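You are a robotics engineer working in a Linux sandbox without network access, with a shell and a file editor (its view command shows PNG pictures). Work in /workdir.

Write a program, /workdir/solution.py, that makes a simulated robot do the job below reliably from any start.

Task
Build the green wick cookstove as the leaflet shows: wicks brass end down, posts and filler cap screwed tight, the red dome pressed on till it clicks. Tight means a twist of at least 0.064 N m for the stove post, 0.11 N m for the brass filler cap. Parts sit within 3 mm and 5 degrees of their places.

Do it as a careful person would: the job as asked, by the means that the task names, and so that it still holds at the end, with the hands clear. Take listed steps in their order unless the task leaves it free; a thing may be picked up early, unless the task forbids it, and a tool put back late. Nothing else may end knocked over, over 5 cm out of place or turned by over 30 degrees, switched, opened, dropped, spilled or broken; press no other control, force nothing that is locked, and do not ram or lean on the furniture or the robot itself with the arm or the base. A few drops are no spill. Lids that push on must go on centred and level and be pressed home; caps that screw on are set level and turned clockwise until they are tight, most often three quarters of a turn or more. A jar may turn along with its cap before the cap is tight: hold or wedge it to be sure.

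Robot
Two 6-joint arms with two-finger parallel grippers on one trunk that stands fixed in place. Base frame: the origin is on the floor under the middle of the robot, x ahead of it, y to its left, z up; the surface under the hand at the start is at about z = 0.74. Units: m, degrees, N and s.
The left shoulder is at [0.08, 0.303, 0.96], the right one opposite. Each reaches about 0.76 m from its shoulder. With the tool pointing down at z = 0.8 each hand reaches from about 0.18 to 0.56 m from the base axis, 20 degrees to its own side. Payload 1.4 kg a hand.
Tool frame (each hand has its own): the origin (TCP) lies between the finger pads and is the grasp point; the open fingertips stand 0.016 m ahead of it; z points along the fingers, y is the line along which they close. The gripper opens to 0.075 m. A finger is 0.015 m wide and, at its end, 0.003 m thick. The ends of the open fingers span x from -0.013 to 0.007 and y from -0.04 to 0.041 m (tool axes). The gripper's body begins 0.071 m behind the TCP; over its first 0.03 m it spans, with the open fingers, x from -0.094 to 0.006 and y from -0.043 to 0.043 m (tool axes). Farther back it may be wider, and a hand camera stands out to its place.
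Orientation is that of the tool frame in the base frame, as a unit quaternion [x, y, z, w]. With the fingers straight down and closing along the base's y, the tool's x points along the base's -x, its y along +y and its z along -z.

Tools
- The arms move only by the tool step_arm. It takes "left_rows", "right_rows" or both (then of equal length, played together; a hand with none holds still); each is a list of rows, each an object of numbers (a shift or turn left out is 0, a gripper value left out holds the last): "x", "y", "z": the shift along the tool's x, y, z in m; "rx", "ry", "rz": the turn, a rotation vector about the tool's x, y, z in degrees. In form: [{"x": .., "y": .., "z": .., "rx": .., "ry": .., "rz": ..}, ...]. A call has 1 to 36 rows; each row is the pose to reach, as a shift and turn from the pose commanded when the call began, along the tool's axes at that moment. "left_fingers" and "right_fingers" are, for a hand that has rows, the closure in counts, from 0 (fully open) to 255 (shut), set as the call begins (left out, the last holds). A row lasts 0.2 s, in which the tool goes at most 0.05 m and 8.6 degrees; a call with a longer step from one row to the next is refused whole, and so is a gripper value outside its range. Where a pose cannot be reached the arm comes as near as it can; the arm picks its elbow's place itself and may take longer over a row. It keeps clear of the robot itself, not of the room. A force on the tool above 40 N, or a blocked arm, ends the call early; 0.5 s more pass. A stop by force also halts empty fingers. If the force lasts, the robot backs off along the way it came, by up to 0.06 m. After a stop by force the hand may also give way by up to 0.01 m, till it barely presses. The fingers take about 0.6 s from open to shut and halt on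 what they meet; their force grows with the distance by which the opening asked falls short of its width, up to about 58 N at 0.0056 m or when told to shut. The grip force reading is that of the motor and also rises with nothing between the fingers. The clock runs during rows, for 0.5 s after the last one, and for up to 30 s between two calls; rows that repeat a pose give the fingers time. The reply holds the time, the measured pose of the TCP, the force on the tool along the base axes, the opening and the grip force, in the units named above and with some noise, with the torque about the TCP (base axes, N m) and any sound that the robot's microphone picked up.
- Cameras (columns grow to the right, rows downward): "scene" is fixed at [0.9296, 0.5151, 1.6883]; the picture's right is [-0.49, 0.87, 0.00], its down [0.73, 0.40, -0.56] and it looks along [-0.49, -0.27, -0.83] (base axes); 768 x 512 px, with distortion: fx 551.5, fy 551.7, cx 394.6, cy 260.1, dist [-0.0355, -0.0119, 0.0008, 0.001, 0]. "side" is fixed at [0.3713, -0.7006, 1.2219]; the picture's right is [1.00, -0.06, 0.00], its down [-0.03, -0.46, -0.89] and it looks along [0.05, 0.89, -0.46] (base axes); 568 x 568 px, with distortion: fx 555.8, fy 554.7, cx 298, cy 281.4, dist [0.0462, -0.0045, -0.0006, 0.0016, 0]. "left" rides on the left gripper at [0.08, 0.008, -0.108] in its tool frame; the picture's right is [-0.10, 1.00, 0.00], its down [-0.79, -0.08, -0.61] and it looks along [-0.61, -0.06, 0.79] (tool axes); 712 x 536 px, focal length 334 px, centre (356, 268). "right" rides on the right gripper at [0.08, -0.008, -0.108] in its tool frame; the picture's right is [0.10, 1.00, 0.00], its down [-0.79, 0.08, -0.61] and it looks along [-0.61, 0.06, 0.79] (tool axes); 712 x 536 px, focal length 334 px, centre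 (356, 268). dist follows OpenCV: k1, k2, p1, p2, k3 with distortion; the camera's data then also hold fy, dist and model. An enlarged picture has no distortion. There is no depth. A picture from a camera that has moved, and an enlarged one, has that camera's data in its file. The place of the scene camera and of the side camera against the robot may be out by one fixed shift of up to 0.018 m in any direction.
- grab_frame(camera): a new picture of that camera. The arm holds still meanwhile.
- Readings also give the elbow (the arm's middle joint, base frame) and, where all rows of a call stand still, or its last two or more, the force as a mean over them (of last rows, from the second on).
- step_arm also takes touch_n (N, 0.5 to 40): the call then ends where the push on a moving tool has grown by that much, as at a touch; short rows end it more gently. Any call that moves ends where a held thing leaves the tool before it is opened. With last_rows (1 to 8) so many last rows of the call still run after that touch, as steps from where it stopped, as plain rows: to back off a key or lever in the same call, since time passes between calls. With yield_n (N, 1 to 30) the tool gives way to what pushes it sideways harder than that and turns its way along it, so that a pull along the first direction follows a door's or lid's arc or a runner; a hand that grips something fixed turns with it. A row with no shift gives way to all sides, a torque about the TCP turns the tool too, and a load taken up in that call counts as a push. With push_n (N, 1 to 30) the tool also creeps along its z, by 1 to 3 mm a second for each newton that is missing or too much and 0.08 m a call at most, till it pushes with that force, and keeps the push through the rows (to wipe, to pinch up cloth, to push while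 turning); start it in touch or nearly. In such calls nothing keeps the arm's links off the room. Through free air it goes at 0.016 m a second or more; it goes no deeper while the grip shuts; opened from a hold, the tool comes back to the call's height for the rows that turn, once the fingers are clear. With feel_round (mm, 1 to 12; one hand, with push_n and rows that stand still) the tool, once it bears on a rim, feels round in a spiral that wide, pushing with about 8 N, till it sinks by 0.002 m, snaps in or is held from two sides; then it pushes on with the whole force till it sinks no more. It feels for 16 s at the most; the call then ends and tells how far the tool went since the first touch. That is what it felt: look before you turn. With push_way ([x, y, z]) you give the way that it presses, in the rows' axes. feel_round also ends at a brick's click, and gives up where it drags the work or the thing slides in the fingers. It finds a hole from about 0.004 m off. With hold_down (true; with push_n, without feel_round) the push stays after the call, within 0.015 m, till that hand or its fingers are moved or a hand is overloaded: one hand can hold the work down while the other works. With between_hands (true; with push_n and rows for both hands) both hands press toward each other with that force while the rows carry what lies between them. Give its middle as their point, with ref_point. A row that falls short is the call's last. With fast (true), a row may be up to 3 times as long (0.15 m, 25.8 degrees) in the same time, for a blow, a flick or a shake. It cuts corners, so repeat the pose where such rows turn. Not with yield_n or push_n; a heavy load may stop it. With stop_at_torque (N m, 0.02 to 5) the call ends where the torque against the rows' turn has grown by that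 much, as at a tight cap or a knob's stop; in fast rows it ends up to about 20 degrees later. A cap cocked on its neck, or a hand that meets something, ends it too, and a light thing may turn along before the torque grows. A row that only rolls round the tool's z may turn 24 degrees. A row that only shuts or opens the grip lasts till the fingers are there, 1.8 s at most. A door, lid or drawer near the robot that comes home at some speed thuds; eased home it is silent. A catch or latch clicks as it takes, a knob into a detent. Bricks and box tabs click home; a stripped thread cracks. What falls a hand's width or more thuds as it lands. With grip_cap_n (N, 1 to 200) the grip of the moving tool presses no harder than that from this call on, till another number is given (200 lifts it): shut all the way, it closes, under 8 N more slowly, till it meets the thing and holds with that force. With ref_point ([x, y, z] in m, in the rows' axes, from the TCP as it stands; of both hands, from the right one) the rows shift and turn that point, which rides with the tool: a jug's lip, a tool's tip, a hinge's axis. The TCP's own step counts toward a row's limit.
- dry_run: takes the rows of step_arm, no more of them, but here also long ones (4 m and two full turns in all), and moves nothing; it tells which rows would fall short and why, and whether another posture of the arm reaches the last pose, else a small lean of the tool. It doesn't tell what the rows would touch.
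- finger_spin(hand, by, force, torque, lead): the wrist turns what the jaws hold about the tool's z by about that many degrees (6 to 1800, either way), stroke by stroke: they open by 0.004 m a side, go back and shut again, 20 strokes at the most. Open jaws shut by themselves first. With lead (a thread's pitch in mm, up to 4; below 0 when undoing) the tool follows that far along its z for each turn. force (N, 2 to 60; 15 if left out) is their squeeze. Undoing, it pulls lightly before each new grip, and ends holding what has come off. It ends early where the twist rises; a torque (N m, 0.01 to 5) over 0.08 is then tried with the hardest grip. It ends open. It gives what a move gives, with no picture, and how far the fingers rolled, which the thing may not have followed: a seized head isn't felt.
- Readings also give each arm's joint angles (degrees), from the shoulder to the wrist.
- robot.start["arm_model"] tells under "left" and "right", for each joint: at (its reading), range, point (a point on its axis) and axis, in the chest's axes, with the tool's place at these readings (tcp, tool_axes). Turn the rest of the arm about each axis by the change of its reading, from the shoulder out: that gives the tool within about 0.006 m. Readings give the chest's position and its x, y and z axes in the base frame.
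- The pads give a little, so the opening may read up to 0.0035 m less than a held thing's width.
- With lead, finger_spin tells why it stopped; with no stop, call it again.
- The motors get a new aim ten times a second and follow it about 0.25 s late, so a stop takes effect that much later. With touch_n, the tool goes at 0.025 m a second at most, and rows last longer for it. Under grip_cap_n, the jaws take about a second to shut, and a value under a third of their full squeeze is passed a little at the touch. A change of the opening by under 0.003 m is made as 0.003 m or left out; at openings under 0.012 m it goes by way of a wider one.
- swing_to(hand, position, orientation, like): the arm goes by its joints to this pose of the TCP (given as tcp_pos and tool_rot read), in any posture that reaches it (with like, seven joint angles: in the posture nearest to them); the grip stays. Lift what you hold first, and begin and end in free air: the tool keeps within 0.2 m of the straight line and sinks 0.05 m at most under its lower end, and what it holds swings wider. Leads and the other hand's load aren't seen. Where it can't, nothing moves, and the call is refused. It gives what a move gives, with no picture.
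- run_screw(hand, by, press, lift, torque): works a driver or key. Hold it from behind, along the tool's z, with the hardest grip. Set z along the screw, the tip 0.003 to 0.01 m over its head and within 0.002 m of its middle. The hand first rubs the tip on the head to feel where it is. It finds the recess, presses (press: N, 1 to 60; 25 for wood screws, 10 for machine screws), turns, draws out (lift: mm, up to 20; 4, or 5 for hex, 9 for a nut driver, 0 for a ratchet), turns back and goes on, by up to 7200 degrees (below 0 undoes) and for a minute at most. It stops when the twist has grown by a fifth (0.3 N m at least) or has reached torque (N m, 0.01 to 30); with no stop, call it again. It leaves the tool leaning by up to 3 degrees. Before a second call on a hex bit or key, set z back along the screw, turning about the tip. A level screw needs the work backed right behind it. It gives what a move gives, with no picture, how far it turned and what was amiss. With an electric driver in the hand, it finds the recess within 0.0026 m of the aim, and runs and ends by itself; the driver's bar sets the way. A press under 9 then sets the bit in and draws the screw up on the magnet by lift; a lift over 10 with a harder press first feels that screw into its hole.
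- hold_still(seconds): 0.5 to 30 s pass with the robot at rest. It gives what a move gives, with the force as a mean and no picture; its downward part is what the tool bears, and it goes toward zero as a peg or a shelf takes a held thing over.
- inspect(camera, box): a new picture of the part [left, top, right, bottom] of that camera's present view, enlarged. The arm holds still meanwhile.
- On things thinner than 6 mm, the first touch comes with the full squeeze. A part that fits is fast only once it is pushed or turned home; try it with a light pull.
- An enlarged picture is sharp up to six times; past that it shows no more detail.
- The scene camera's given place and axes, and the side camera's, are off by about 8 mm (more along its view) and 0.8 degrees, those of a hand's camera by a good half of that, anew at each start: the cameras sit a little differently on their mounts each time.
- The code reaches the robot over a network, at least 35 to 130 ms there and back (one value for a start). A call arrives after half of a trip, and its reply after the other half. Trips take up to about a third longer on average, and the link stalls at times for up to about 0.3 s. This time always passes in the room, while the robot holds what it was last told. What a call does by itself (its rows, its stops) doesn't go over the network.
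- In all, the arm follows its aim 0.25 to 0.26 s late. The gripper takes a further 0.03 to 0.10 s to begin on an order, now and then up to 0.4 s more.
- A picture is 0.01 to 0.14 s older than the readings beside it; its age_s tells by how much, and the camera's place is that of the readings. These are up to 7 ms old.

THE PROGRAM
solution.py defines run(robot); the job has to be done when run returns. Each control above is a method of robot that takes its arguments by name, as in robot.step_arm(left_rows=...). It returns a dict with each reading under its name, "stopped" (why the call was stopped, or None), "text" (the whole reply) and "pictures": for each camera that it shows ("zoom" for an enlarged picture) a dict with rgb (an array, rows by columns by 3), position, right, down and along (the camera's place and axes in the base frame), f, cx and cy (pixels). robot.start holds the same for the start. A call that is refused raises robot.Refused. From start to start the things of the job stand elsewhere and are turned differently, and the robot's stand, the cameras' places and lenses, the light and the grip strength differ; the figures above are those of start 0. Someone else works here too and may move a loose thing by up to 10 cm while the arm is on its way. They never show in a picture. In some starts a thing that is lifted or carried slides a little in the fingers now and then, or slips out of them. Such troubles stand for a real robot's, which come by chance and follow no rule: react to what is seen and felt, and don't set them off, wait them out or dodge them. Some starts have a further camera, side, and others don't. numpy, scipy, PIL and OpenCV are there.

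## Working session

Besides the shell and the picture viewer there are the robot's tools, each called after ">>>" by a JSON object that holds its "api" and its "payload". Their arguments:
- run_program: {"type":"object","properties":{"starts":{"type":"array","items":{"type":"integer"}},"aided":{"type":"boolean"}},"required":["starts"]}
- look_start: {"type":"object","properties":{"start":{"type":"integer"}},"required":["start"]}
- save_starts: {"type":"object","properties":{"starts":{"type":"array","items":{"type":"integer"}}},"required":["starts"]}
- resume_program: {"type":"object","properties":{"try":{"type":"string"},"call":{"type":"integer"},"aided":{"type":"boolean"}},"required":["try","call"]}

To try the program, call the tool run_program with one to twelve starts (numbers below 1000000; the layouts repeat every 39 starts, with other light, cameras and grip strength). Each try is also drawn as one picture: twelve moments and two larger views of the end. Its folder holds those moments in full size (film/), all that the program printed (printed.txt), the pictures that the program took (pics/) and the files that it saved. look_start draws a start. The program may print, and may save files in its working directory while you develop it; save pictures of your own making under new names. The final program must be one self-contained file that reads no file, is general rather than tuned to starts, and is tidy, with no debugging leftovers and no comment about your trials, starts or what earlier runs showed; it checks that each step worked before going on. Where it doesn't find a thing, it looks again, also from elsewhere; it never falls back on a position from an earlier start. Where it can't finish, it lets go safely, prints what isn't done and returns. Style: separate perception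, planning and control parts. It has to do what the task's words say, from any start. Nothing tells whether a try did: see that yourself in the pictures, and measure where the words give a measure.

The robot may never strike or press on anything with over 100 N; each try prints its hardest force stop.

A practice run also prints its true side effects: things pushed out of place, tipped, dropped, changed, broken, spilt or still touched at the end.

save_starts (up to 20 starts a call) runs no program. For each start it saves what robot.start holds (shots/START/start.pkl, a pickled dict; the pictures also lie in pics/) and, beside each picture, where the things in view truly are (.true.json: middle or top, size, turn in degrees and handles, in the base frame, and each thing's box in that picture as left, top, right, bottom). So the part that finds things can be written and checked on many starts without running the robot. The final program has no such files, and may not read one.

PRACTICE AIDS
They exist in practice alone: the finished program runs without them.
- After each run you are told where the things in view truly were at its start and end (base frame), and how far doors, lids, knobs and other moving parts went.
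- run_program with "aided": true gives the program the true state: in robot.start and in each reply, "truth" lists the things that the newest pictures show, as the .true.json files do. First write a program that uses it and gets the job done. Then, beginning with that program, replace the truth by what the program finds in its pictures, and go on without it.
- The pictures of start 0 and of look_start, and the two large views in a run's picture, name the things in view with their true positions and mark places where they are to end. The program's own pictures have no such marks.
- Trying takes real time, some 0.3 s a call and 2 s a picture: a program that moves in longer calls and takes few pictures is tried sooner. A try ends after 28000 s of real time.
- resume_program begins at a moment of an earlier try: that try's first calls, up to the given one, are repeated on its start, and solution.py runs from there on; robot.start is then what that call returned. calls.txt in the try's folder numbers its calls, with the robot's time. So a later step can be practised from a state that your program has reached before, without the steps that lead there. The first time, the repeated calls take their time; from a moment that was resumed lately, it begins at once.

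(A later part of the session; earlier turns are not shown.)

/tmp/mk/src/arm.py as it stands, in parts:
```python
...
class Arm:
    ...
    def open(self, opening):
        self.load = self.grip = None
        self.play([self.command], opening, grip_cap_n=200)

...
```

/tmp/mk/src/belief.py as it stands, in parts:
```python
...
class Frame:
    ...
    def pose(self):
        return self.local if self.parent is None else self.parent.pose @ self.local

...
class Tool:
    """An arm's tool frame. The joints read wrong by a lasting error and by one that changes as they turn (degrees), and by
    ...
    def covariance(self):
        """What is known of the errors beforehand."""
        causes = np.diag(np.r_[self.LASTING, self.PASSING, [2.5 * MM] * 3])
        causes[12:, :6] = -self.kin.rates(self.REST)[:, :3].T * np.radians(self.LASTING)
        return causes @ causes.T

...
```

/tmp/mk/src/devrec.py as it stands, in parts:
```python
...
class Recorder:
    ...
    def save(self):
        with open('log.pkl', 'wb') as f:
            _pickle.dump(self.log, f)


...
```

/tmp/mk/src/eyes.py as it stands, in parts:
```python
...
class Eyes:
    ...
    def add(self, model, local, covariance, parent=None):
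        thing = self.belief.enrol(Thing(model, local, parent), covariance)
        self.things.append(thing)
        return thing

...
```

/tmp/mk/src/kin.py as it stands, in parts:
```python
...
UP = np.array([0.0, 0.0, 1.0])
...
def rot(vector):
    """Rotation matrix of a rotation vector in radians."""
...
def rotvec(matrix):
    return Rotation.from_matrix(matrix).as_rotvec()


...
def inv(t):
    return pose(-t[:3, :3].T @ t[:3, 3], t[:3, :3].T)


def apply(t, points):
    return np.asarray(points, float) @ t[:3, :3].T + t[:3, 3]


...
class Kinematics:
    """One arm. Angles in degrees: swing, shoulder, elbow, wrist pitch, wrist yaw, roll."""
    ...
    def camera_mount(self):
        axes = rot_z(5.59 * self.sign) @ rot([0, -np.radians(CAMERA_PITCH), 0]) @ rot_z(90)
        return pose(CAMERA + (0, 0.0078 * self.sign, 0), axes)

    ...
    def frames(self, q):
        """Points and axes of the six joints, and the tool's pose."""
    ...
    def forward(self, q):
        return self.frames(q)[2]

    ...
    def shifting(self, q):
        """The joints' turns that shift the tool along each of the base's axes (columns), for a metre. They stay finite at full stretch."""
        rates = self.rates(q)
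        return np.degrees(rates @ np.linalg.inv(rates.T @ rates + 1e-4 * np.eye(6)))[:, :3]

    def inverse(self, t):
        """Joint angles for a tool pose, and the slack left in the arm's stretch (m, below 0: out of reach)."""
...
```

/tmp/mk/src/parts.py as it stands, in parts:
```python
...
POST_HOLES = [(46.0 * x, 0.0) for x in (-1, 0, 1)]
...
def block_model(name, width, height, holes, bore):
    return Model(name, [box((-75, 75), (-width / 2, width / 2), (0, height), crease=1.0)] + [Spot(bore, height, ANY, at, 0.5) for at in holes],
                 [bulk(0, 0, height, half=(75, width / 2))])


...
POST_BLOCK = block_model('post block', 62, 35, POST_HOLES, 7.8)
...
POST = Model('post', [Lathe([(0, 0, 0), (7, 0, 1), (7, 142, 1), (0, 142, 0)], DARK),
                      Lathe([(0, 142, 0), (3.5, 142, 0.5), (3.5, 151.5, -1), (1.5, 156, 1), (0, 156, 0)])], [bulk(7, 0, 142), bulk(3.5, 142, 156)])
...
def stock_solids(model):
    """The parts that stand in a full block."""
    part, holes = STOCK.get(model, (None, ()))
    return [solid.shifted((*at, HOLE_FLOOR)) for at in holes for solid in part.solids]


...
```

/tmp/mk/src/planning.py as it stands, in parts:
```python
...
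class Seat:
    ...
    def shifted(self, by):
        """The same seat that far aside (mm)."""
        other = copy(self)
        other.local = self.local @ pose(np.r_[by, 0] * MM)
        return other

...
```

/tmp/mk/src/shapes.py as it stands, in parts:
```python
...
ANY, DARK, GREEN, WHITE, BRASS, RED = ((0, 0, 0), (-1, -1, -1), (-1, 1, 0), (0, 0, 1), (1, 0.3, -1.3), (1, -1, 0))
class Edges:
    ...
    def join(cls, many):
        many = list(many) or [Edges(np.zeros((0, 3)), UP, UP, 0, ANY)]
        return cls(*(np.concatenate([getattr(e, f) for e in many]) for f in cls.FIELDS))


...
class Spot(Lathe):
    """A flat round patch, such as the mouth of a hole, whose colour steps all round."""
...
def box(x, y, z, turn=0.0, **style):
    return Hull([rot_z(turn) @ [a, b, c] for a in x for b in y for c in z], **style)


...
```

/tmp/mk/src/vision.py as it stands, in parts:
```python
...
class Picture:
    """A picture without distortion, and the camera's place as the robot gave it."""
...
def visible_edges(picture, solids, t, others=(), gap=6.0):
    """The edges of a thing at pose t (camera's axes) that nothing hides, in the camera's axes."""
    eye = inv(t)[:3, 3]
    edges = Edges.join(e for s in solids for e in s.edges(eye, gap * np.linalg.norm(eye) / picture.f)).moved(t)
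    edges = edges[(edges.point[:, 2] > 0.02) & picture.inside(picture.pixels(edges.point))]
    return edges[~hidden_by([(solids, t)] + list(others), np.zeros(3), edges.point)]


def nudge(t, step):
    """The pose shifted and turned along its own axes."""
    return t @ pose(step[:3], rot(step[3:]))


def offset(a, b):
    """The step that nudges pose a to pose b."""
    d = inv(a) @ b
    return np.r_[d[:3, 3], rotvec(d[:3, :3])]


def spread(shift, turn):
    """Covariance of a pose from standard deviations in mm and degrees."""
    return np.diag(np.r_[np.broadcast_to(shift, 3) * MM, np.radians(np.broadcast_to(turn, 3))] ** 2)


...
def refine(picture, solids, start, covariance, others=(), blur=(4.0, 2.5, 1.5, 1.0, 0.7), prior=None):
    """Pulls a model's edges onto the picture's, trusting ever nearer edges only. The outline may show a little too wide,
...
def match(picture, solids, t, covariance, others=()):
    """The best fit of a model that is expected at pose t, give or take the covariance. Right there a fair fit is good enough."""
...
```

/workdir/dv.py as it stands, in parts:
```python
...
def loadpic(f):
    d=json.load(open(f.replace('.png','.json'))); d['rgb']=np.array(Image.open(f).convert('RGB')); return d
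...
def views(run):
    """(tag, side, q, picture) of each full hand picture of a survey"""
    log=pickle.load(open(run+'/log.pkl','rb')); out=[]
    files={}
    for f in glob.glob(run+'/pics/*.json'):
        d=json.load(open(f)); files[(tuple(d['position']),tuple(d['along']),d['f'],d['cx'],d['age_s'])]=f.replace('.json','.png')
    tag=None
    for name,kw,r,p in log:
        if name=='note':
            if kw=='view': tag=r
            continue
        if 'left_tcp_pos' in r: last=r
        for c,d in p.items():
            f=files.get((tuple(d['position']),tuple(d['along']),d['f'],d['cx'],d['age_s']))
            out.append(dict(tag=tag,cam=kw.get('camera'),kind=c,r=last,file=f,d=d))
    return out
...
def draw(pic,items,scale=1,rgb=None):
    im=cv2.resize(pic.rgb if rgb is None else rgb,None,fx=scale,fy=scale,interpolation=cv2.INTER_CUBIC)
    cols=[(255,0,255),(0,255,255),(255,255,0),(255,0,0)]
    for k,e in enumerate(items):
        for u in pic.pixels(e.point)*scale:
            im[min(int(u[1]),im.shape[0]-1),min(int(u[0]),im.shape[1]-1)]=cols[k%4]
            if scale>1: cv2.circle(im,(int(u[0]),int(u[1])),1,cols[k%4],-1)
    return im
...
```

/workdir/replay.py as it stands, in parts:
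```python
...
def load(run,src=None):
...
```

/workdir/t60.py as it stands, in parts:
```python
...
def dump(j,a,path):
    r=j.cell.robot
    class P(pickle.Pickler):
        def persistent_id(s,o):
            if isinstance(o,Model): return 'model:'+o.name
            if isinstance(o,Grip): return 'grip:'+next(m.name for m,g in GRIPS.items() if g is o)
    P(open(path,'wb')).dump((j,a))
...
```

```bash
cd /workdir && cat > t82.py <<'E'
from dv import *
from parts import *
import sys
U=np.r_[[1e3]*3,[57.3]*3]
np.set_printoptions(precision=1,suppress=True,linewidth=200)
for run in sys.argv[1:]:
  log=pickle.load(open(run+'/log.pkl','rb')); last={}; q={}; Z=[]
  for n,k,r,p in log:
    if n!='note':
        for s in ('left','right'):
            if s+'_joint angles' in r: q[s]=np.array(r[s+'_joint angles'])
        if p:
            d=list(p.values())[0]; last[k['camera']]=d
    elif k=='observe' and r['score']>0.5 and r['name'] in ('tank','post block','wick block','pot ring','heat shield','outer sleeve','inner sleeve') and r['n']>34:
        s=min(last,key=lambda s:np.linalg.norm(last[s]['position']-r['camera'][:3,3]))
        e=r['camera']@r['expect']; f=r['camera']@r['fit']
        if abs(e[2,3]-0.74)>0.002: continue
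        d=np.r_[f[:3,3]-e[:3,3],rotvec(f[:3,:3]@e[:3,:3].T)]*U; Z.append(d[2])
        if abs(d[2])>3.2: print(run[5:],s[0],r['n'],r['name'][:10].ljust(10),'%.2f'%r['score'],'dist %.2f'%np.linalg.norm(r['fit'][:3,3]),q[s][[0,1,3,4,5,6]].round().astype(int),d)
  print(run,len(Z),np.std(Z).round(2))
E
python t82.py runs/029_start3 runs/029_start4 runs/034* runs/035* | cut -c1-150
```

```text
029_start3 r 118 tank       0.73 dist 0.39 [ 30 -19 136  18  90   2] [ 1.  -2.7 -5.3 -0.4  0.6 -0.4]
029_start3 l 484 inner slee 0.69 dist 0.23 [-30  34  87  41  89   0] [-3.6 -1.3 -4.2  0.4  0.9 -0. ]
029_start3 r 583 post block 0.55 dist 0.35 [ 12 -22 130  38  89   1] [-0.4 11.3 -4.  -0.3  0.1  1.1]
029_start3 r 847 post block 0.80 dist 0.32 [27 18 90 57 91  5] [ 0.7 -4.6 -4.3 -0.3  0.3  0.1]
runs/029_start3 182 1.11
029_start4 r 47 inner slee 0.85 dist 0.36 [56 56 65  3 89  2] [0.3 7.1 6.4 0.1 0.3 0.1]
029_start4 l 456 inner slee 0.67 dist 0.22 [-25  22 106  31  88  -7] [-2.3 -7.1 -3.4  0.4  0.8 -0.2]
029_start4 r 552 post block 0.77 dist 0.34 [  6 -18 126  37  92   6] [ 6.6 -2.8 -6.5 -0.5 -0.   0.1]
runs/029_start4 109 1.24
034_start43 r 46 inner slee 0.65 dist 0.36 [57 56 65  3 89  3] [ 4.1 13.2  6.5  0.2 -0.  -0.1]
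034_start43 l 470 inner slee 0.69 dist 0.23 [-25  22 106  31  88  -8] [-2.1 -4.  -3.7  0.4  0.9 -0.2]
034_start43 r 570 post block 0.68 dist 0.33 [  6 -17 126  36  91   6] [ 7.6 -3.7 -4.9 -0.4 -0.4  0. ]
034_start43 r 1099 pot ring   0.75 dist 0.23 [ -1  52  65  38  80 -20] [-4.2  1.7 -3.8 -0.5  0.5  0.2]
runs/034_start43 212 1.0
034_start70 r 705 pot ring   0.74 dist 0.25 [ 20  69  42  30 116  29] [ 0.  -1.  -3.2 -0.5  0.6 -0.5]
runs/034_start70 114 0.84
035_start109 r 485 wick block 0.81 dist 0.36 [55 54 56 16 89  0] [ 0.6  0.6  6.4  0.1 -0.1 -0.1]
035_start109 l 694 pot ring   0.74 dist 0.25 [ 38  70  41  21 101   9] [-1.3 -5.3  3.2 -0.6  0.  -0.5]
035_start109 r 709 post block 0.54 dist 0.35 [  5   8 104  37  84  -8] [-6.8  9.1 -8.6 -0.6  0.5 -0. ]
035_start109 r 1011 post block 0.66 dist 0.34 [ 15  10 102  36  90   0] [ 1.4 -4.8 -6.1 -0.2 -0.   0.1]
runs/035_start109 210 1.26
035_start65 r 104 inner slee 0.62 dist 0.44 [68 59 58 10 90  1] [-0.3 -3.3  3.4  0.1  0.5 -0.1]
035_start65 r 522 wick block 0.80 dist 0.36 [59 56 53 19 90  1] [ 2.4 -0.7  4.3 -0.1 -0.2 -0.3]
runs/035_start65 175 0.77
```

```bash
cd /workdir && cat > t83.py <<'E'
from dv import *
from belief import *
import sys
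from scipy.optimize import least_squares
np.set_printoptions(precision=2,suppress=True,linewidth=200)
def data(run):
  log=pickle.load(open(run+'/log.pkl','rb')); last={}; D={'left':[],'right':[]}
  for n,k,r,p in log:
    if n!='note':
        if p: last[k['camera']]=list(p.values())[0]
    elif k=='observe' and r['score']>0.6 and r['name'] in ('tank','post block','wick block','pot ring','heat shield','outer sleeve','inner sleeve'):
        s=min(last,key=lambda s:np.linalg.norm(last[s]['position']-r['camera'][:3,3])); d=last[s]
        if abs((r['camera']@r['expect'])[2,3]-0.74)>0.002: continue
        if r['name']=='tank' and d['f']>700: continue
        u,_,v=np.linalg.svd(np.array([d['right'],d['down'],d['along']]).T); K=Kinematics(s)
        q=K.inverse(pose(d['position'],u@v)@inv(K.camera_mount()))[0]
        if all(np.abs(q-o[0]).max()>6 for o in D[s]): D[s].append((q,r['fit'],r['name']=='tank' and r['n']<33))
  return D
def solve(side,D,sag,fixed=None):
  K=Kinematics(side); T=Tool(K,D[0][0]); L=np.linalg.cholesky(T.covariance()[np.ix_([0,1,2,3,4,5,12,13,14],[0,1,2,3,4,5,12,13,14])])
  S=[K.shifting(q) for q,_,_ in D]; G=[]
  for q,_,_ in D:
    P,A,t=K.frames(q); m=apply(t,(-.03,0,-.11)); g=lambda i,pts:sum(w*np.cross(x-P[i],-UP)@A[i] for w,x in pts)
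    G.append([g(1,[(1,m),(.6,P[3]),(.7,P[2])]),g(2,[(1,m),(.6,P[3])]),g(3,[(1,m)])])
  G=np.array(G)
  def res(x,full=False):
    e=L@x[:9]; M=nudge(K.camera_mount(),x[9:15]*np.r_[[.0045]*3,[np.radians(.4)]*3]); R=[]; XY=[]
    k=x[15:18]*sag+(0 if fixed is None else fixed)
    for (q,f,cal),s,g in zip(D,S,G):
        t=K.forward(q+e[:6]+s@e[6:]+np.r_[0,g*k,0,0])@M@f
        R.append([(t[2,3]-.74)*1e3,t[0,2]*57.3,t[1,2]*57.3])
        if cal: XY.append(t[:2,3]*1e3)
    R=np.array(R); XY=np.array(XY)-np.mean(XY,axis=0)
    return (R,k) if full else np.r_[(R/[1.2,.25,.25]).ravel(),XY.ravel()/1.2,x]
  o=least_squares(res,np.zeros(18),loss='soft_l1',f_scale=2); R,k=res(o.x,True)
  return 'cost %.0f z %.2f max %.1f tilt %.2f'%(2*o.cost,R[:,0].std(),abs(R[:,0]).max(),R[:,1:].std()),k
for run in sys.argv[1:]:
  for s,D in data(run).items():
    a,b=solve(s,D,0),solve(s,D,np.array([3,4,10.]))
    print(run[5:],s[0],len(D),a[0],'|',b[0],b[1],flush=True)
E
python t83.py runs/029_start3 runs/029_start4 runs/034* runs/035*
```

```text
029_start3 l 48 cost 226 z 1.19 max 2.9 tilt 0.36 | cost 221 z 1.18 max 3.0 tilt 0.36 [0.21 0.34 3.73]
029_start3 r 16 cost 85 z 2.59 max 6.4 tilt 0.23 | cost 84 z 2.56 max 6.4 tilt 0.23 [-0.05  1.03 -1.63]
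029_start4 l 30 cost 85 z 1.15 max 3.0 tilt 0.25 | cost 79 z 1.13 max 2.9 tilt 0.24 [0.42 1.   3.73]
029_start4 r 10 cost 39 z 1.97 max 5.0 tilt 0.18 | cost 34 z 1.78 max 5.0 tilt 0.19 [0.35 0.91 4.09]
034_start43 l 42 cost 132 z 1.27 max 3.1 tilt 0.26 | cost 127 z 1.26 max 3.0 tilt 0.25 [0.2  0.83 2.9 ]
034_start43 r 28 cost 129 z 2.16 max 5.2 tilt 0.24 | cost 123 z 2.06 max 5.2 tilt 0.24 [-0.08  1.23  3.68]
034_start70 l 31 cost 73 z 0.97 max 1.9 tilt 0.23 | cost 72 z 0.98 max 1.9 tilt 0.23 [-0.02  0.27  1.59]
034_start70 r 12 cost 71 z 3.17 max 10.0 tilt 0.25 | cost 57 z 2.04 max 4.0 tilt 0.24 [0.73 1.79 9.7 ]
035_start109 l 49 cost 151 z 1.20 max 2.9 tilt 0.26 | cost 147 z 1.20 max 2.4 tilt 0.26 [0.12 0.68 2.01]
035_start109 r 29 cost 123 z 2.42 max 6.7 tilt 0.19 | cost 102 z 2.09 max 6.1 tilt 0.18 [0.77 1.67 6.28]
035_start65 l 38 cost 112 z 0.96 max 2.1 tilt 0.28 | cost 107 z 0.88 max 2.3 tilt 0.27 [0.42 0.07 3.83]
035_start65 r 17 cost 42 z 1.14 max 2.8 tilt 0.16 | cost 26 z 0.63 max 1.4 tilt 0.15 [0.45 0.71 6.08]
```

```bash
cd /workdir && sed -i "s/D\[s\].append((q,r\['fit'\],r\['name'\]=='tank' and r\['n'\]<33))/D[s].append((q,r['fit'],r['name']=='tank' and r['n']<33)); W[s].append([1.2,.25,.25] if r['name']=='tank' else [1.2,1.2,1.2]); N[s].append((r['n'],r['name']))/; s/^def data(run):/def data(run):\n  global W,N; W={'left':[],'right':[]}; N={'left':[],'right':[]}/; s/(R\/\[1.2,.25,.25\])/(R\/W[side])/" t83.py && cat >> t83.py <<'E'
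E
sed -i "s/  return 'cost %.0f z/  if sag is not 0 and '-v' in sys.argv[0:1]+[os.environ.get('V','')]: [print('     ',n,d[0].round(),r) for n,d,r in zip(N[side],D,R) if abs(r[0])>2.5]\n  return 'cost %.0f z/" t83.py && V=-v python t83.py runs/029_start3 runs/034_start43 runs/035* 2>&1 | grep -v Syntax | cut -c1-150
```

```text
  if sag is not 0 and '-v' in sys.argv[0:1]+[os.environ.get('V','')]: [print('     ',n,d[0].round(),r) for n,d,r in zip(N[side],D,R) if abs(r[0])>2.5]
Traceback (most recent call last):
  File "/workdir/t83.py", line 41, in <module>
    a,b=solve(s,D,0),solve(s,D,np.array([3,4,10.]))
                     ~~~~~^^^^^^^^^^^^^^^^^^^^^^^^^
  File "/workdir/t83.py", line 37, in solve
    if sag is not 0 and '-v' in sys.argv[0:1]+[os.environ.get('V','')]: [print('     ',n,d[0].round(),r) for n,d,r in zip(N[side],D,R) if abs(r[0])>2.
                                               ^^
NameError: name 'os' is not defined. Did you mean: 'o'? Or did you forget to import 'os'?
```

```bash
cd /workdir && sed -i "s/if sag is not 0 and '-v' in sys.argv\[0:1\]+\[os.environ.get('V','')\]:/if np.any(sag):/" t83.py && python t83.py runs/029_start3 runs/034_start43 runs/035* 2>&1 | cut -c1-150
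```

```text
      (484, 'inner sleeve') [30. 34. 87. 41. -1. -0.] [-2.66  1.03 -0.84]
      (491, 'inner sleeve') [24. 47. 66. 46. -2. -4.] [-2.87  0.97 -0.85]
029_start3 l 48 cost 107 z 1.18 max 2.8 tilt 0.41 | cost 103 z 1.18 max 2.9 tilt 0.41 [0.32 0.11 4.18]
      (733, 'post block') [ 21.  -1. 112.  44.   1.   1.] [-5.4  -0.81  0.17]
      (754, 'tank') [49. 51. 47. 58. -2. -9.] [ 2.86 -0.05 -0.22]
      (847, 'post block') [27. 18. 90. 57. -1. -5.] [-6.34 -0.38  0.08]
      (998, 'pot ring') [12. 57. 60. 29. 14. 17.] [-2.96  0.1   0.36]
029_start3 r 16 cost 74 z 2.60 max 6.4 tilt 0.23 | cost 73 z 2.56 max 6.3 tilt 0.24 [0.2  0.97 1.71]
      (470, 'inner sleeve') [ 25.  22. 106.  31.  -2.  -8.] [-2.93  0.87 -0.6 ]
      (550, 'tank') [-40.  37.  49.  70.  -4.  -7.] [ 2.54 -0.16  0.07]
      (1068, 'heat shield') [ 2. 31. 89. 27.  0. -3.] [-3.04  0.63 -0.64]
034_start43 l 42 cost 67 z 1.26 max 3.0 tilt 0.30 | cost 65 z 1.27 max 3.0 tilt 0.30 [0.19 0.29 2.89]
      (570, 'post block') [  6. -17. 126.  36.  -1.  -6.] [-3.29 -0.54  0.59]
      (753, 'post block') [ -5.  -8. 120.  38.   4.   3.] [-4.02 -0.45  0.67]
      (938, 'post block') [12. 12. 97. 53.  1. -3.] [-5.18 -0.7   0.3 ]
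      (1099, 'pot ring') [-1. 52. 65. 39. 11. 20.] [-4.35  0.19  0.67]
      (1101, 'pot ring') [ 0. 55. 70. 31. 10. 20.] [-4.08  0.2   0.68]
034_start43 r 28 cost 101 z 2.17 max 5.2 tilt 0.25 | cost 95 z 2.09 max 5.2 tilt 0.26 [0.29 0.99 4.27]
035_start109 l 49 cost 78 z 1.19 max 3.0 tilt 0.30 | cost 74 z 1.18 max 2.4 tilt 0.29 [0.19 0.38 2.73]
      (26, 'tank') [26. 37. 69. 33. 18. 17.] [-4.67  0.13  0.29]
      (28, 'tank') [24. 30. 77. 33. 19. 19.] [-3.19  0.01  0.18]
      (675, 'pot ring') [ 21.  69.  41.  31. -27. -29.] [-4.79  0.58  0.72]
      (1011, 'post block') [ 15.  10. 103.  36.  -0.  -0.] [-5.99 -0.51  0.44]
035_start109 r 29 cost 107 z 2.40 max 6.7 tilt 0.19 | cost 86 z 2.07 max 6.0 tilt 0.19 [0.87 1.72 6.61]
035_start65 l 38 cost 47 z 0.97 max 2.0 tilt 0.32 | cost 43 z 0.89 max 2.1 tilt 0.31 [0.31 0.67 2.96]
035_start65 r 17 cost 30 z 1.07 max 2.6 tilt 0.23 | cost 18 z 0.60 max 1.4 tilt 0.19 [0.52 0.66 5.01]
```

```bash
cd /workdir && python - <<'E'
s=open('t83.py').read()
s=s.replace("t=K.forward(q+e[:6]+s@e[6:]+np.r_[0,g*k,0,0])@M@f","t=pose(K.base)@pose(axes=rot(np.radians([k[0],k[1],0])))@pose(-K.base)@K.forward(q+e[:6]+s@e[6:]+np.r_[0,0,0,g[2]*k[2],0,0])@M@f").replace("np.array([3,4,10.])","np.array([1,1,10.])")
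open('t84.py','w').write(s)
E
python t84.py runs/029_start3 runs/029_start4 runs/034* runs/035* 2>&1 | cut -c1-150
```

```text
029_start3 l 48 cost 107 z 1.18 max 2.8 tilt 0.41 | cost 45 z 0.69 max 2.1 tilt 0.15 [ 0.21 -0.99  1.35]
      (733, 'post block') [ 21.  -1. 112.  44.   1.   1.] [-3.59 -1.11  0.06]
      (847, 'post block') [27. 18. 90. 57. -1. -5.] [-5.51 -0.69  0.05]
029_start3 r 16 cost 74 z 2.60 max 6.4 tilt 0.23 | cost 39 z 1.75 max 5.5 tilt 0.28 [-0.85 -0.68  1.78]
029_start4 l 30 cost 39 z 1.14 max 3.0 tilt 0.30 | cost 18 z 0.61 max 1.4 tilt 0.16 [ 0.32 -0.46  0.63]
      (552, 'post block') [  6. -17. 126.  37.  -2.  -6.] [-2.77 -0.67  0.52]
029_start4 r 10 cost 33 z 1.91 max 5.0 tilt 0.20 | cost 18 z 1.12 max 2.8 tilt 0.24 [-0.82 -0.52  2.03]
034_start43 l 42 cost 67 z 1.26 max 3.0 tilt 0.30 | cost 32 z 0.65 max 1.7 tilt 0.16 [ 0.29 -0.57  1.18]
      (938, 'post block') [12. 12. 97. 53.  1. -3.] [-4.26 -0.91  0.17]
034_start43 r 28 cost 101 z 2.17 max 5.2 tilt 0.25 | cost 49 z 1.22 max 4.3 tilt 0.26 [-0.58 -0.68  2.12]
034_start70 l 31 cost 32 z 0.97 max 1.9 tilt 0.30 | cost 21 z 0.64 max 1.6 tilt 0.24 [ 0.29 -0.28  3.48]
034_start70 r 12 cost 53 z 2.96 max 9.2 tilt 0.28 | cost 19 z 0.75 max 1.6 tilt 0.18 [-0.76 -0.54  3.07]
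035_start109 l 49 cost 78 z 1.19 max 3.0 tilt 0.30 | cost 41 z 0.63 max 1.3 tilt 0.23 [ 0.38 -0.24  2.09]
      (1011, 'post block') [ 15.  10. 103.  36.  -0.  -0.] [-2.95 -0.69  0.2 ]
035_start109 r 29 cost 107 z 2.40 max 6.7 tilt 0.19 | cost 32 z 0.76 max 2.9 tilt 0.14 [-0.67 -0.87  1.91]
      (699, 'post block') [-57.  37.  64.  52.   8.  14.] [-3.24 -0.68  0.26]
035_start65 l 38 cost 47 z 0.97 max 2.0 tilt 0.32 | cost 41 z 0.95 max 3.2 tilt 0.23 [ 0.06 -0.33  2.99]
035_start65 r 17 cost 30 z 1.07 max 2.6 tilt 0.23 | cost 14 z 0.49 max 0.9 tilt 0.22 [-0.52 -0.18  2.9 ]
```

```bash
cd /workdir && cat > t85.py <<'E'
exec(open('t83.py').read().split('def solve')[0])
import itertools
NAMES=['tiltx','tilty','sag0','sag1','sag2','sag3','sag4']+['scale%d'%i for i in range(6)]+['cos%d'%i for i in range(6)]+['focal','side','camsag']+['z '+n for n in ('post block','wick block','pot ring','heat shield','outer sleeve','inner sleeve')]+['tx tank']
def rows(side,D):
  K=Kinematics(side); T=Tool(K,D[0][0]); ix=[0,1,2,3,4,5,12,13,14]; L=np.linalg.cholesky(T.covariance()[np.ix_(ix,ix)])
  S=[K.shifting(q) for q,_,_ in D]; G=[]
  for q,_,_ in D:
    P,A,t=K.frames(q); m=apply(t,(-.03,0,-.11)); g=lambda i,pts:sum(w*np.cross(x-P[i],-UP)@A[i] for w,x in pts)
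    G.append([g(1,[(1,m),(.6,P[3]),(.7,P[2])]),g(2,[(1,m),(.6,P[3])]),g(3,[(1,m)]),g(4,[(1,m)]),g(5,[(1,m)])])
  def res(x):
    e=L@x[:9]; M=nudge(K.camera_mount(),x[9:15]*np.r_[[.0045]*3,[np.radians(.4)]*3]); R=[]; XY=[]; k=x[15:]
    for (q,f,cal),s,g,(n,name) in zip(D,S,G,N[side]):
        dq=np.r_[0,np.array(g)*k[2:7]*[1,1,5,5,5]]+k[7:13]*q/57+k[13:19]*np.cos(np.radians(q))
        f=f.copy(); f[2,3]*=1+k[19]/100
        t=pose(K.base)@pose(axes=rot(np.radians([k[0]*K.sign,k[1],0])))@pose(-K.base)@K.forward(q+e[:6]+s@e[6:]+dq)@M@f
        z=k[NAMES.index('z '+name)] if name!='tank' else 0
        R.append([(t[2,3]-.74)*1e3-z,t[0,2]*57.3-k[20]*1,t[1,2]*57.3-k[21]*1])
        if cal: XY.append(t[:2,3]*1e3)
    return np.r_[(np.array(R)/W[side]).ravel(),(np.array(XY)-np.mean(XY,axis=0)).ravel()/1.2]
  o=least_squares(lambda x:np.r_[res(np.r_[x,np.zeros(len(NAMES))]),x],np.zeros(15),max_nfev=4); x=np.r_[o.x,np.zeros(len(NAMES))]; r=res(x)
  J=np.array([(res(x+1e-3*v)-r)/1e-3 for v in np.eye(len(x))]).T; r=r-J@x; A,B=J[:,:15],J[:,15:]
  C=np.linalg.inv(np.linalg.cholesky(np.eye(len(r))+A@A.T)); return side,C@r,C@B
out=[rows(s,D) for run in sys.argv[1:] for s,D in data(run).items()]
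pickle.dump((NAMES,out),open('v/sys.pkl','wb'))
E
python t85.py runs/029_start3 runs/029_start4 runs/034* runs/035* && cat > t86.py <<'E'
import pickle,numpy as np
NAMES,out=pickle.load(open('v/sys.pkl','rb'))
NAMES[20]='tabletx'; NAMES[21]='tablety'
for sides in (('left','right'),('left',),('right',)):
    r=np.concatenate([o[1] for o in out if o[0] in sides]); B=np.concatenate([o[2] for o in out if o[0] in sides]); use=[]; print(sides,len(r),round(r@r))
    for _ in range(5):
        def c(u):
            k=np.linalg.solve(B[:,u].T@B[:,u]+np.eye(len(u))*.05,-B[:,u].T@r); return np.sum((r+B[:,u]@k)**2),k
        rank=sorted((c(use+[i])[0],i) for i in range(len(NAMES)) if i not in use); use.append(rank[0][1])
        print('  ',round(rank[0][0]),' '.join('%s %.2f'%(NAMES[i],k) for i,k in zip(use,c(use)[1])),'| next',[(NAMES[i],round(v)) for v,i in rank[1:3]])
E
python t86.py
```

```text
('left', 'right') 1146 922
   627 tilty -1.00 | next [('tiltx', 652), ('tabletx', 735)]
   494 tilty -1.00 z post block -5.93 | next [('tiltx', 505), ('z inner sleeve', 583)]
   381 tilty -0.77 z post block -5.71 tiltx 0.29 | next [('z inner sleeve', 453), ('sag0', 458)]
   344 tilty -0.80 z post block -5.79 tiltx 0.29 sag0 0.37 | next [('z outer sleeve', 355), ('scale1', 359)]
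   323 tilty -0.73 z post block -5.69 tiltx 0.30 sag0 0.45 sag2 0.67 | next [('sag1', 324), ('scale1', 325)]
('left',) 762 407
   291 tiltx 0.30 | next [('tilty', 323), ('tabletx', 343)]
   241 tiltx 0.28 tabletx 0.49 | next [('tilty', 247), ('z outer sleeve', 269)]
   225 tiltx 0.30 tabletx 0.50 z post block -4.63 | next [('z outer sleeve', 233), ('tilty', 234)]
   215 tiltx 0.28 tabletx 0.32 z post block -5.15 tilty -0.36 | next [('z outer sleeve', 216), ('sag0', 219)]
   203 tiltx 0.29 tabletx 0.26 z post block -5.50 tilty -0.45 sag0 0.28 | next [('z inner sleeve', 205), ('z outer sleeve', 206)]
('right',) 384 515
   236 tiltx 1.10 | next [('tilty', 285), ('tabletx', 364)]
   181 tiltx 0.96 z post block -4.36 | next [('tabletx', 192), ('tablety', 207)]
   138 tiltx 0.54 z post block -4.99 tilty -0.75 | next [('tabletx', 148), ('z outer sleeve', 164)]
   125 tiltx 0.45 z post block -5.23 tilty -0.81 sag0 0.34 | next [('scale1', 130), ('z outer sleeve', 130)]
   117 tiltx 0.41 z post block -5.33 tilty -0.81 sag0 0.36 sag1 1.19 | next [('scale1', 119), ('cos4', 120)]
```

```bash
cd /workdir && python - <<'E'
import json,glob
seen=set()
for f in glob.glob('shots/*/pics/*.true.json')+glob.glob('runs/02[0-9]*/pics/*.true.json')[:300]:
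    d=json.load(open(f))
    for t in (d if isinstance(d,list) else d.get('things',[])):
        if any(w in t['name'] for w in ('block','post','rack','stand')):
            k=(t['name'],t['centre'][2],tuple(t.get('size',())))
            if k not in seen and len(seen)<14: seen.add(k); print(k)
E
cat > t87.py <<'E'
from dv import *
from parts import *
run='runs/035_start109'; log=pickle.load(open(run+'/log.pkl','rb'))
p=Picture(loadpic(run+'/pics/758_zoom.png')); o=[r for n,k,r,_ in log if n=='note' and k=='observe' and r['n']==709][0]
U=np.r_[[1e3]*3,[57.3]*3]; np.set_printoptions(precision=2,suppress=True,linewidth=200)
best=None
for h in (26,28,29,30,31,32,35):
    from parts import block_model
    S=block_model('b',62,h,POST_HOLES,7.8).solids+stock_solids(POST_BLOCK)
    f=match(p,S,o['expect'],spread(12,2)); print(h,round(f.score,3),offset(o['expect'],f.pose)*U)
    if best is None or f.score>best[0].score: best=f,S
im=draw(p,[visible_edges(p,best[1],best[0].pose,gap=4)],2)
Image.fromarray(im[:,300:1300]).save('v/m.png')
E
python t87.py
```

```text
('stove post', 0.826, (0.014, 0.014, 0.156))
26 0.529 [10.    5.48 -1.33 -0.94 -0.7   0.93]
28 0.554 [ 9.69  5.81 -2.95 -0.79 -0.55  0.85]
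29 0.564 [ 9.32  6.24 -3.42 -0.65 -0.42  0.76]
30 0.58 [ 9.32  6.15 -4.56 -0.63 -0.38  0.77]
31 0.595 [ 8.78  6.81 -4.81 -0.4  -0.17  0.64]
32 0.623 [ 8.31  7.6  -5.22  0.04  0.08  0.6 ]
35 0.66 [ 7.9   8.17 -7.29  0.11  0.16  0.4 ]
```

View /workdir/v/m.png

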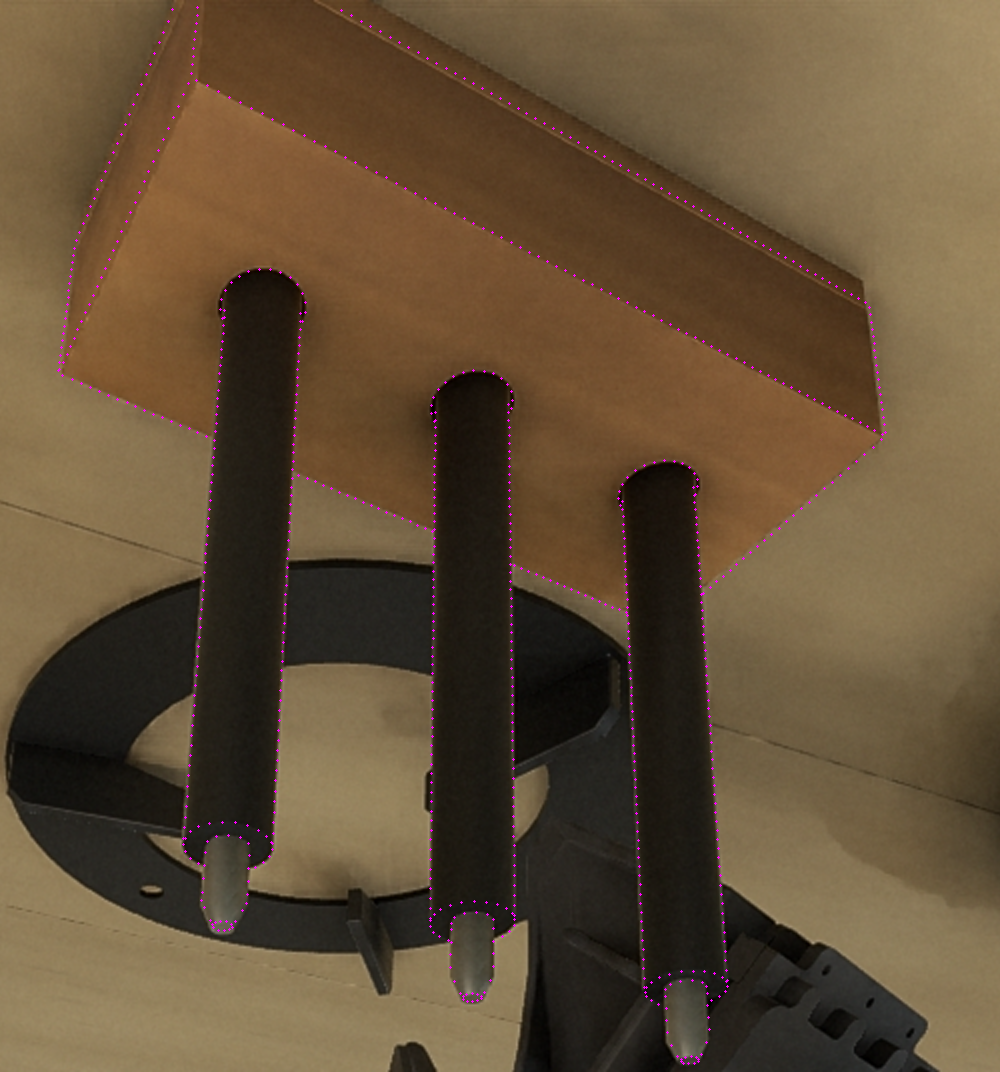

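```bash
cd /workdir && python - <<'E'
import json,glob,numpy as np,itertools
P=[];Wk=[]
for s in range(39):
    ps={}
    for f in glob.glob('shots/%d/pics/*.true.json'%s):
        d=json.load(open(f))
        for t in (d if isinstance(d,list) else d.get('things',[])): ps.setdefault(t['name'],set()).add(tuple(t['centre']))
    for n,L in (('stove post',P),([k for k in ps if 'wick' in k][0],Wk)):
        L+=[np.linalg.norm(np.subtract(a,b))*1e3 for a,b in itertools.combinations(ps.get(n,[]),2)]
P=np.array(P);Wk=np.array(Wk)
print(P[P<60].mean(),P[P<60].std(),(P<60).sum(),P[P>60].mean() if (P>60).any() else 0)
for lo,hi in((30,38),(38,45),(50,58),(68,76),(78,86),(104,111)): m=(Wk>lo)&(Wk<hi); print(Wk[m].mean().round(2),m.sum())
E
cat > t88.py <<'E'
from dv import *
from parts import *
import parts,sys
from scipy.optimize import minimize
np.set_printoptions(precision=2,suppress=True,linewidth=200)
V=[]
for run in ['runs/029_start3','runs/029_start4','runs/034_start43','runs/035_start109','runs/035_start65']:
    log=pickle.load(open(run+'/log.pkl','rb')); files={}; last={}; k0=0
    for f in glob.glob(run+'/pics/*.json'):
        d=json.load(open(f)); files[(tuple(d['position']),tuple(d['along']),d['f'],d['cx'],d['age_s'])]=f.replace('.json','.png')
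    for n,k,r,p in log:
        if p: d=list(p.values())[0]; last[k['camera']]=(d,files.get((tuple(d['position']),tuple(d['along']),d['f'],d['cx'],d['age_s'])))
        if n=='note' and k=='observe' and r['name']=='post block':
            V.append((min(last.values(),key=lambda x:np.linalg.norm(x[0]['position']-r['camera'][:3,3]))[1],r['fit'],r['camera'],k0)); k0+=1
pickle.dump(V,open('v/pb.pkl','wb')); print([(v[0][5:],v[3]) for v in V])
ims=[np.array(Image.open(v[0]).convert('RGB').resize((474,357))) for v in V[:9]]; ims+=[0*ims[0]]*(-len(ims)%3)
Image.fromarray(np.vstack([np.hstack(ims[i:i+3]) for i in range(0,len(ims),3)])).save('v/m.png')
E
python t88.py
```

```text
44.83530430325752 0.4243859315687917 39 0
36.02 234
40.02 156
53.84 234
72.01 156
82.38 156
108.04 78
[('029_start3/pics/628_zoom.png', 0), ('029_start3/pics/783_zoom.png', 1), ('029_start3/pics/900_zoom.png', 2), ('029_start4/pics/595_zoom.png', 0), ('034_start43/pics/614_zoom.png', 0), ('034_start43/pics/802_zoom.png', 1), ('034_start43/pics/991_zoom.png', 2), ('035_start109/pics/758_zoom.png', 0), ('035_start109/pics/1066_zoom.png', 1), ('035_start65/pics/748_zoom.png', 0)]
```

View /workdir/v/m.png

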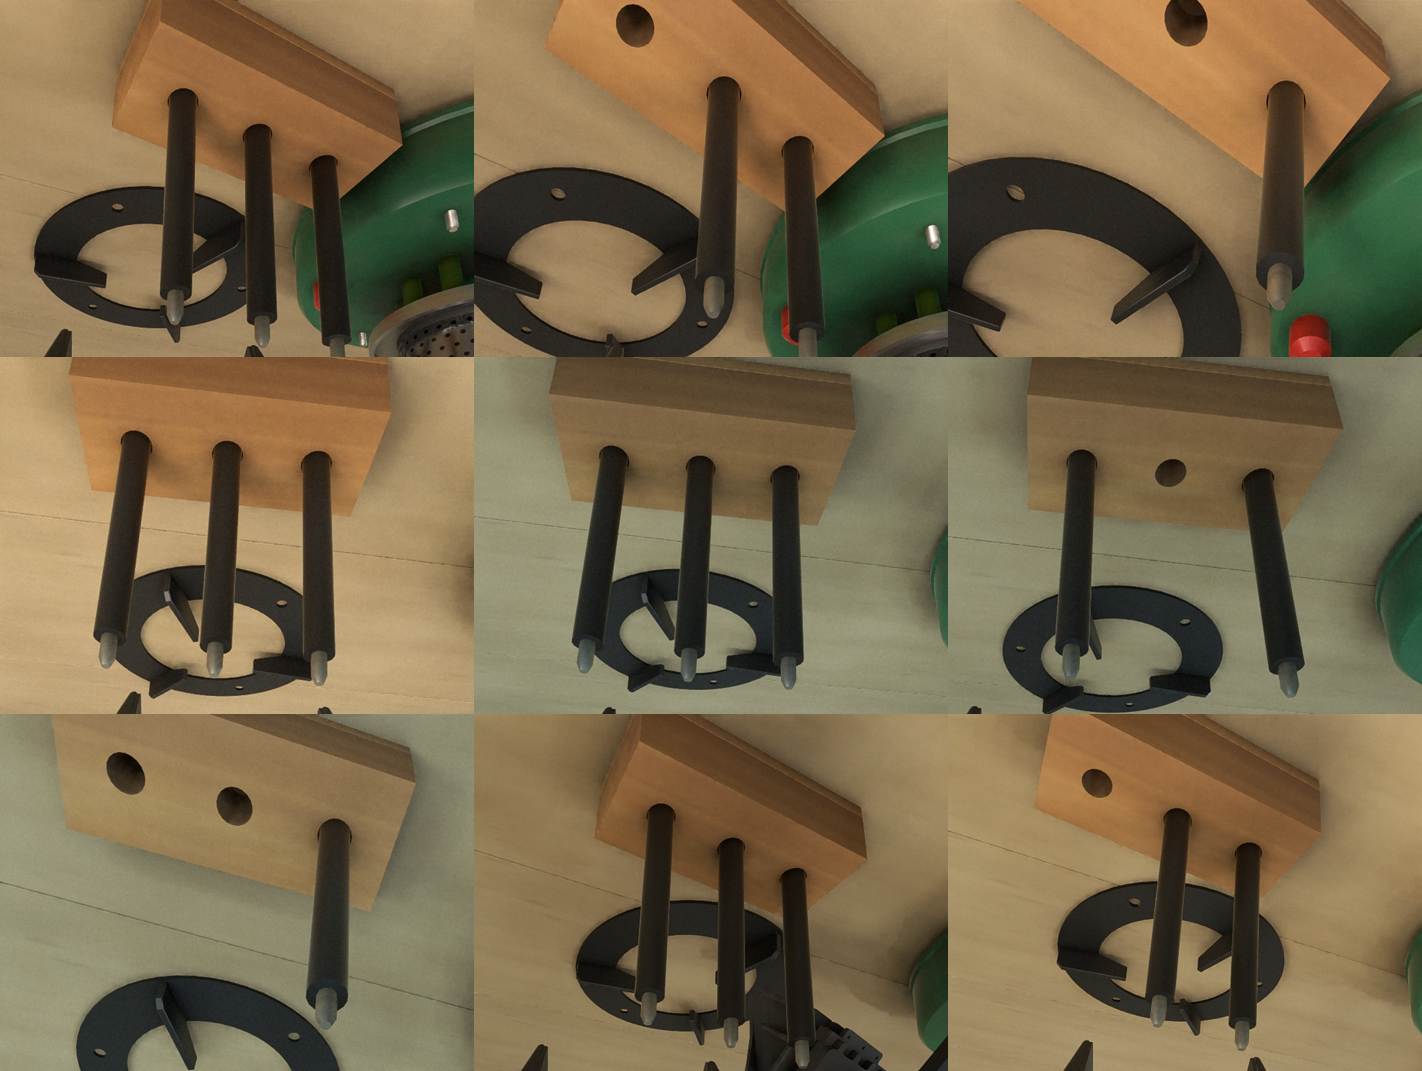

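```bash
cd /workdir && cat > t89.py <<'E'
from dv import *
from parts import *
np.set_printoptions(precision=2,suppress=True,linewidth=200)
V=[(Picture(loadpic(f)),t,c) for f,t,c,k in pickle.load(open('v/pb.pkl','rb')) if k==0]
def solids(x):
    L,Wd,H,B,P=x; holes=[(P*k,0) for k in(-1,0,1)]
    return [box((-L/2,L/2),(-Wd/2,Wd/2),(0,H),crease=1.0)]+[Spot(B,H,ANY,at,.5) for at in holes]+[s.shifted((*at,8)) for at in holes for s in POST.solids]
x=np.array([146,60.5,36,7.7,44.85]); T=[match(p,solids(x),t,spread(8,1.5)).pose for p,t,c in V]
def sc(x,keep=False):
    F=[refine(p,solids(x),t,spread(5,1),blur=(2.5,1.5,1,.7)) for (p,_,c),t in zip(V,T)]
    if keep: T[:]=[f.pose for f in F]
    return np.mean([f.score for f in F])
for step in (1.5,1,.5,.25):
    for i,s in enumerate([1,.7,1,.2]):
        x=max((x+d*s*step*np.eye(5)[i] for d in(-2,-1,0,1,2)),key=sc); v=sc(x,True)
    print(x,round(v,3),[((c@t)[2,3]*1e3-740).round(1) for (p,_,c),t in zip(V,T)],flush=True)
Image.fromarray(np.hstack([draw(V[i][0],[visible_edges(V[i][0],solids(x),T[i],gap=4)],1) for i in (3,4)])).save('v/m.png')
E
python t89.py
```

```text
[146.    60.5   37.5    8.    44.85] 0.672 [np.float64(-1.3), np.float64(-1.2), np.float64(-0.3), np.float64(-3.9), np.float64(2.8)]
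[145.    60.5   39.5    8.    44.85] 0.723 [np.float64(-1.4), np.float64(-1.7), np.float64(-0.9), np.float64(-3.9), np.float64(2.6)]
[144.5   60.5   39.5    8.    44.85] 0.733 [np.float64(-1.2), np.float64(-1.5), np.float64(-0.7), np.float64(-3.7), np.float64(2.8)]
[144.5   60.67  39.75   8.    44.85] 0.736 [np.float64(-1.2), np.float64(-1.7), np.float64(-0.8), np.float64(-3.8), np.float64(2.6)]
```

View /workdir/v/m.png

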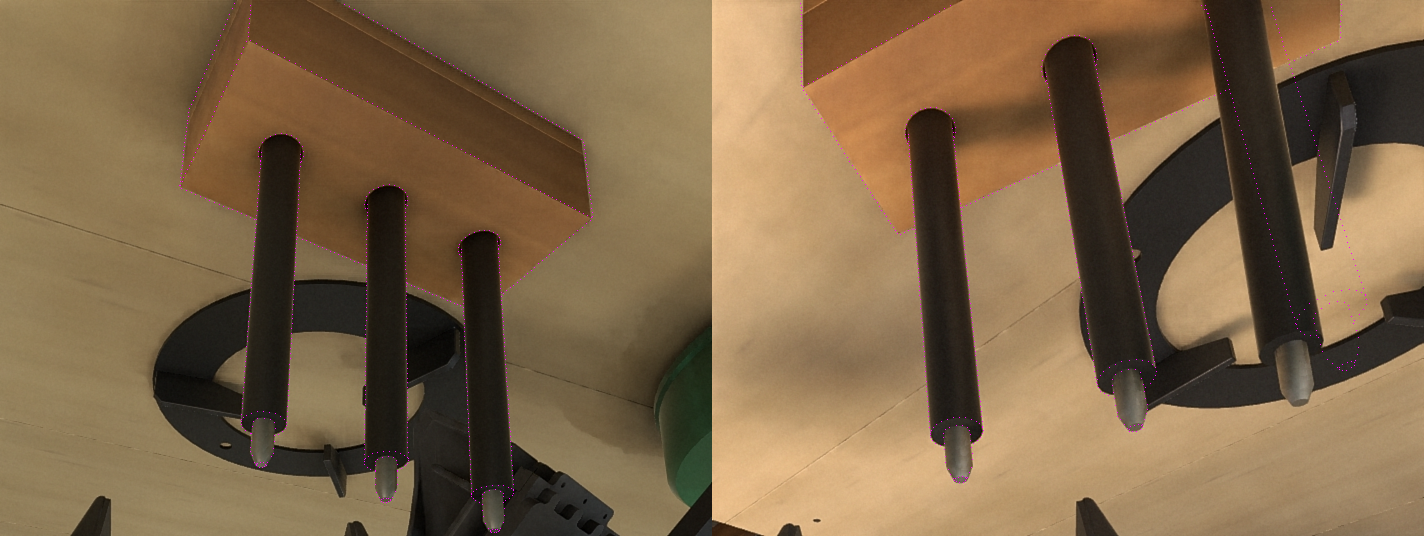

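```bash
cd /workdir && sed -i "s/+\['tx tank'\]/+['sx','sy','sz','cx','cy','cz']/; s/t=pose(K.base)@pose(axes=rot(np.radians(\[k\[0\]\*K.sign,k\[1\],0\])))/t=pose(K.base+k[-6:-3]*[1,K.sign,1]*1e-3)@pose(axes=rot(np.radians([k[0]*K.sign,k[1],0])))/; s/s@e\[6:\]+dq/s@(e[6:]+k[-3:]*[1,K.sign,1]*1e-3)+dq/" t85.py && python t85.py runs/029_start3 runs/029_start4 runs/034* runs/035* && sed -i 's/use=\[\]; print/use=[NAMES.index("z post block")]; print/' t86.py && python t86.py; grep -n 'POST_BLOCK\|WICK_BLOCK' src/finding.py src/staging.py
```

```text
('left', 'right') 1146 922
   494 z post block -5.93 tilty -1.00 | next [('tiltx', 534), ('tabletx', 629)]
   381 z post block -5.71 tilty -0.77 tiltx 0.29 | next [('z inner sleeve', 453), ('sag0', 458)]
   344 z post block -5.79 tilty -0.80 tiltx 0.29 sag0 0.37 | next [('z outer sleeve', 355), ('scale1', 359)]
   323 z post block -5.69 tilty -0.73 tiltx 0.30 sag0 0.45 sag2 0.67 | next [('sz', 323), ('sag1', 324)]
   309 z post block -5.78 tilty -0.79 tiltx 0.29 sag0 0.43 sag2 0.57 sz -4.46 | next [('z inner sleeve', 311), ('scale4', 313)]
('left',) 762 407
   279 z post block -4.06 tiltx 0.32 | next [('tilty', 311), ('tabletx', 337)]
   225 z post block -4.63 tiltx 0.30 tabletx 0.50 | next [('tilty', 227), ('z outer sleeve', 255)]
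   215 z post block -5.15 tiltx 0.28 tabletx 0.32 tilty -0.36 | next [('z outer sleeve', 216), ('sag0', 219)]
   203 z post block -5.50 tiltx 0.29 tabletx 0.26 tilty -0.45 sag0 0.28 | next [('z inner sleeve', 205), ('z outer sleeve', 206)]
   188 z post block -5.65 tiltx 0.30 tabletx 0.16 tilty -0.51 sag0 0.45 sag2 0.74 | next [('z inner sleeve', 193), ('scale1', 195)]
('right',) 384 515
   170 z post block -6.07 tilty -1.19 | next [('tiltx', 181), ('tabletx', 275)]
   138 z post block -4.99 tilty -0.75 tiltx 0.54 | next [('sag0', 146), ('sz', 151)]
   125 z post block -5.23 tilty -0.81 tiltx 0.45 sag0 0.34 | next [('scale1', 130), ('z outer sleeve', 130)]
   117 z post block -5.33 tilty -0.81 tiltx 0.41 sag0 0.36 sag1 1.19 | next [('sz', 118), ('scale1', 119)]
   112 z post block -5.33 tilty -0.82 tiltx 0.39 sag0 0.37 sag1 1.25 cos4 0.81 | next [('scale4', 112), ('sag3', 113)]
src/finding.py:48:         WICK_BLOCK: Mark(35.8, rectangle(150, 84), 'wood', rectangle(134, 68), rectangle(180, 114), range(0, 180, 4)),
src/finding.py:49:         POST_BLOCK: Mark(35, rectangle(150, 62), 'wood', rectangle(134, 46), rectangle(180, 92), range(0, 180, 4))}
```

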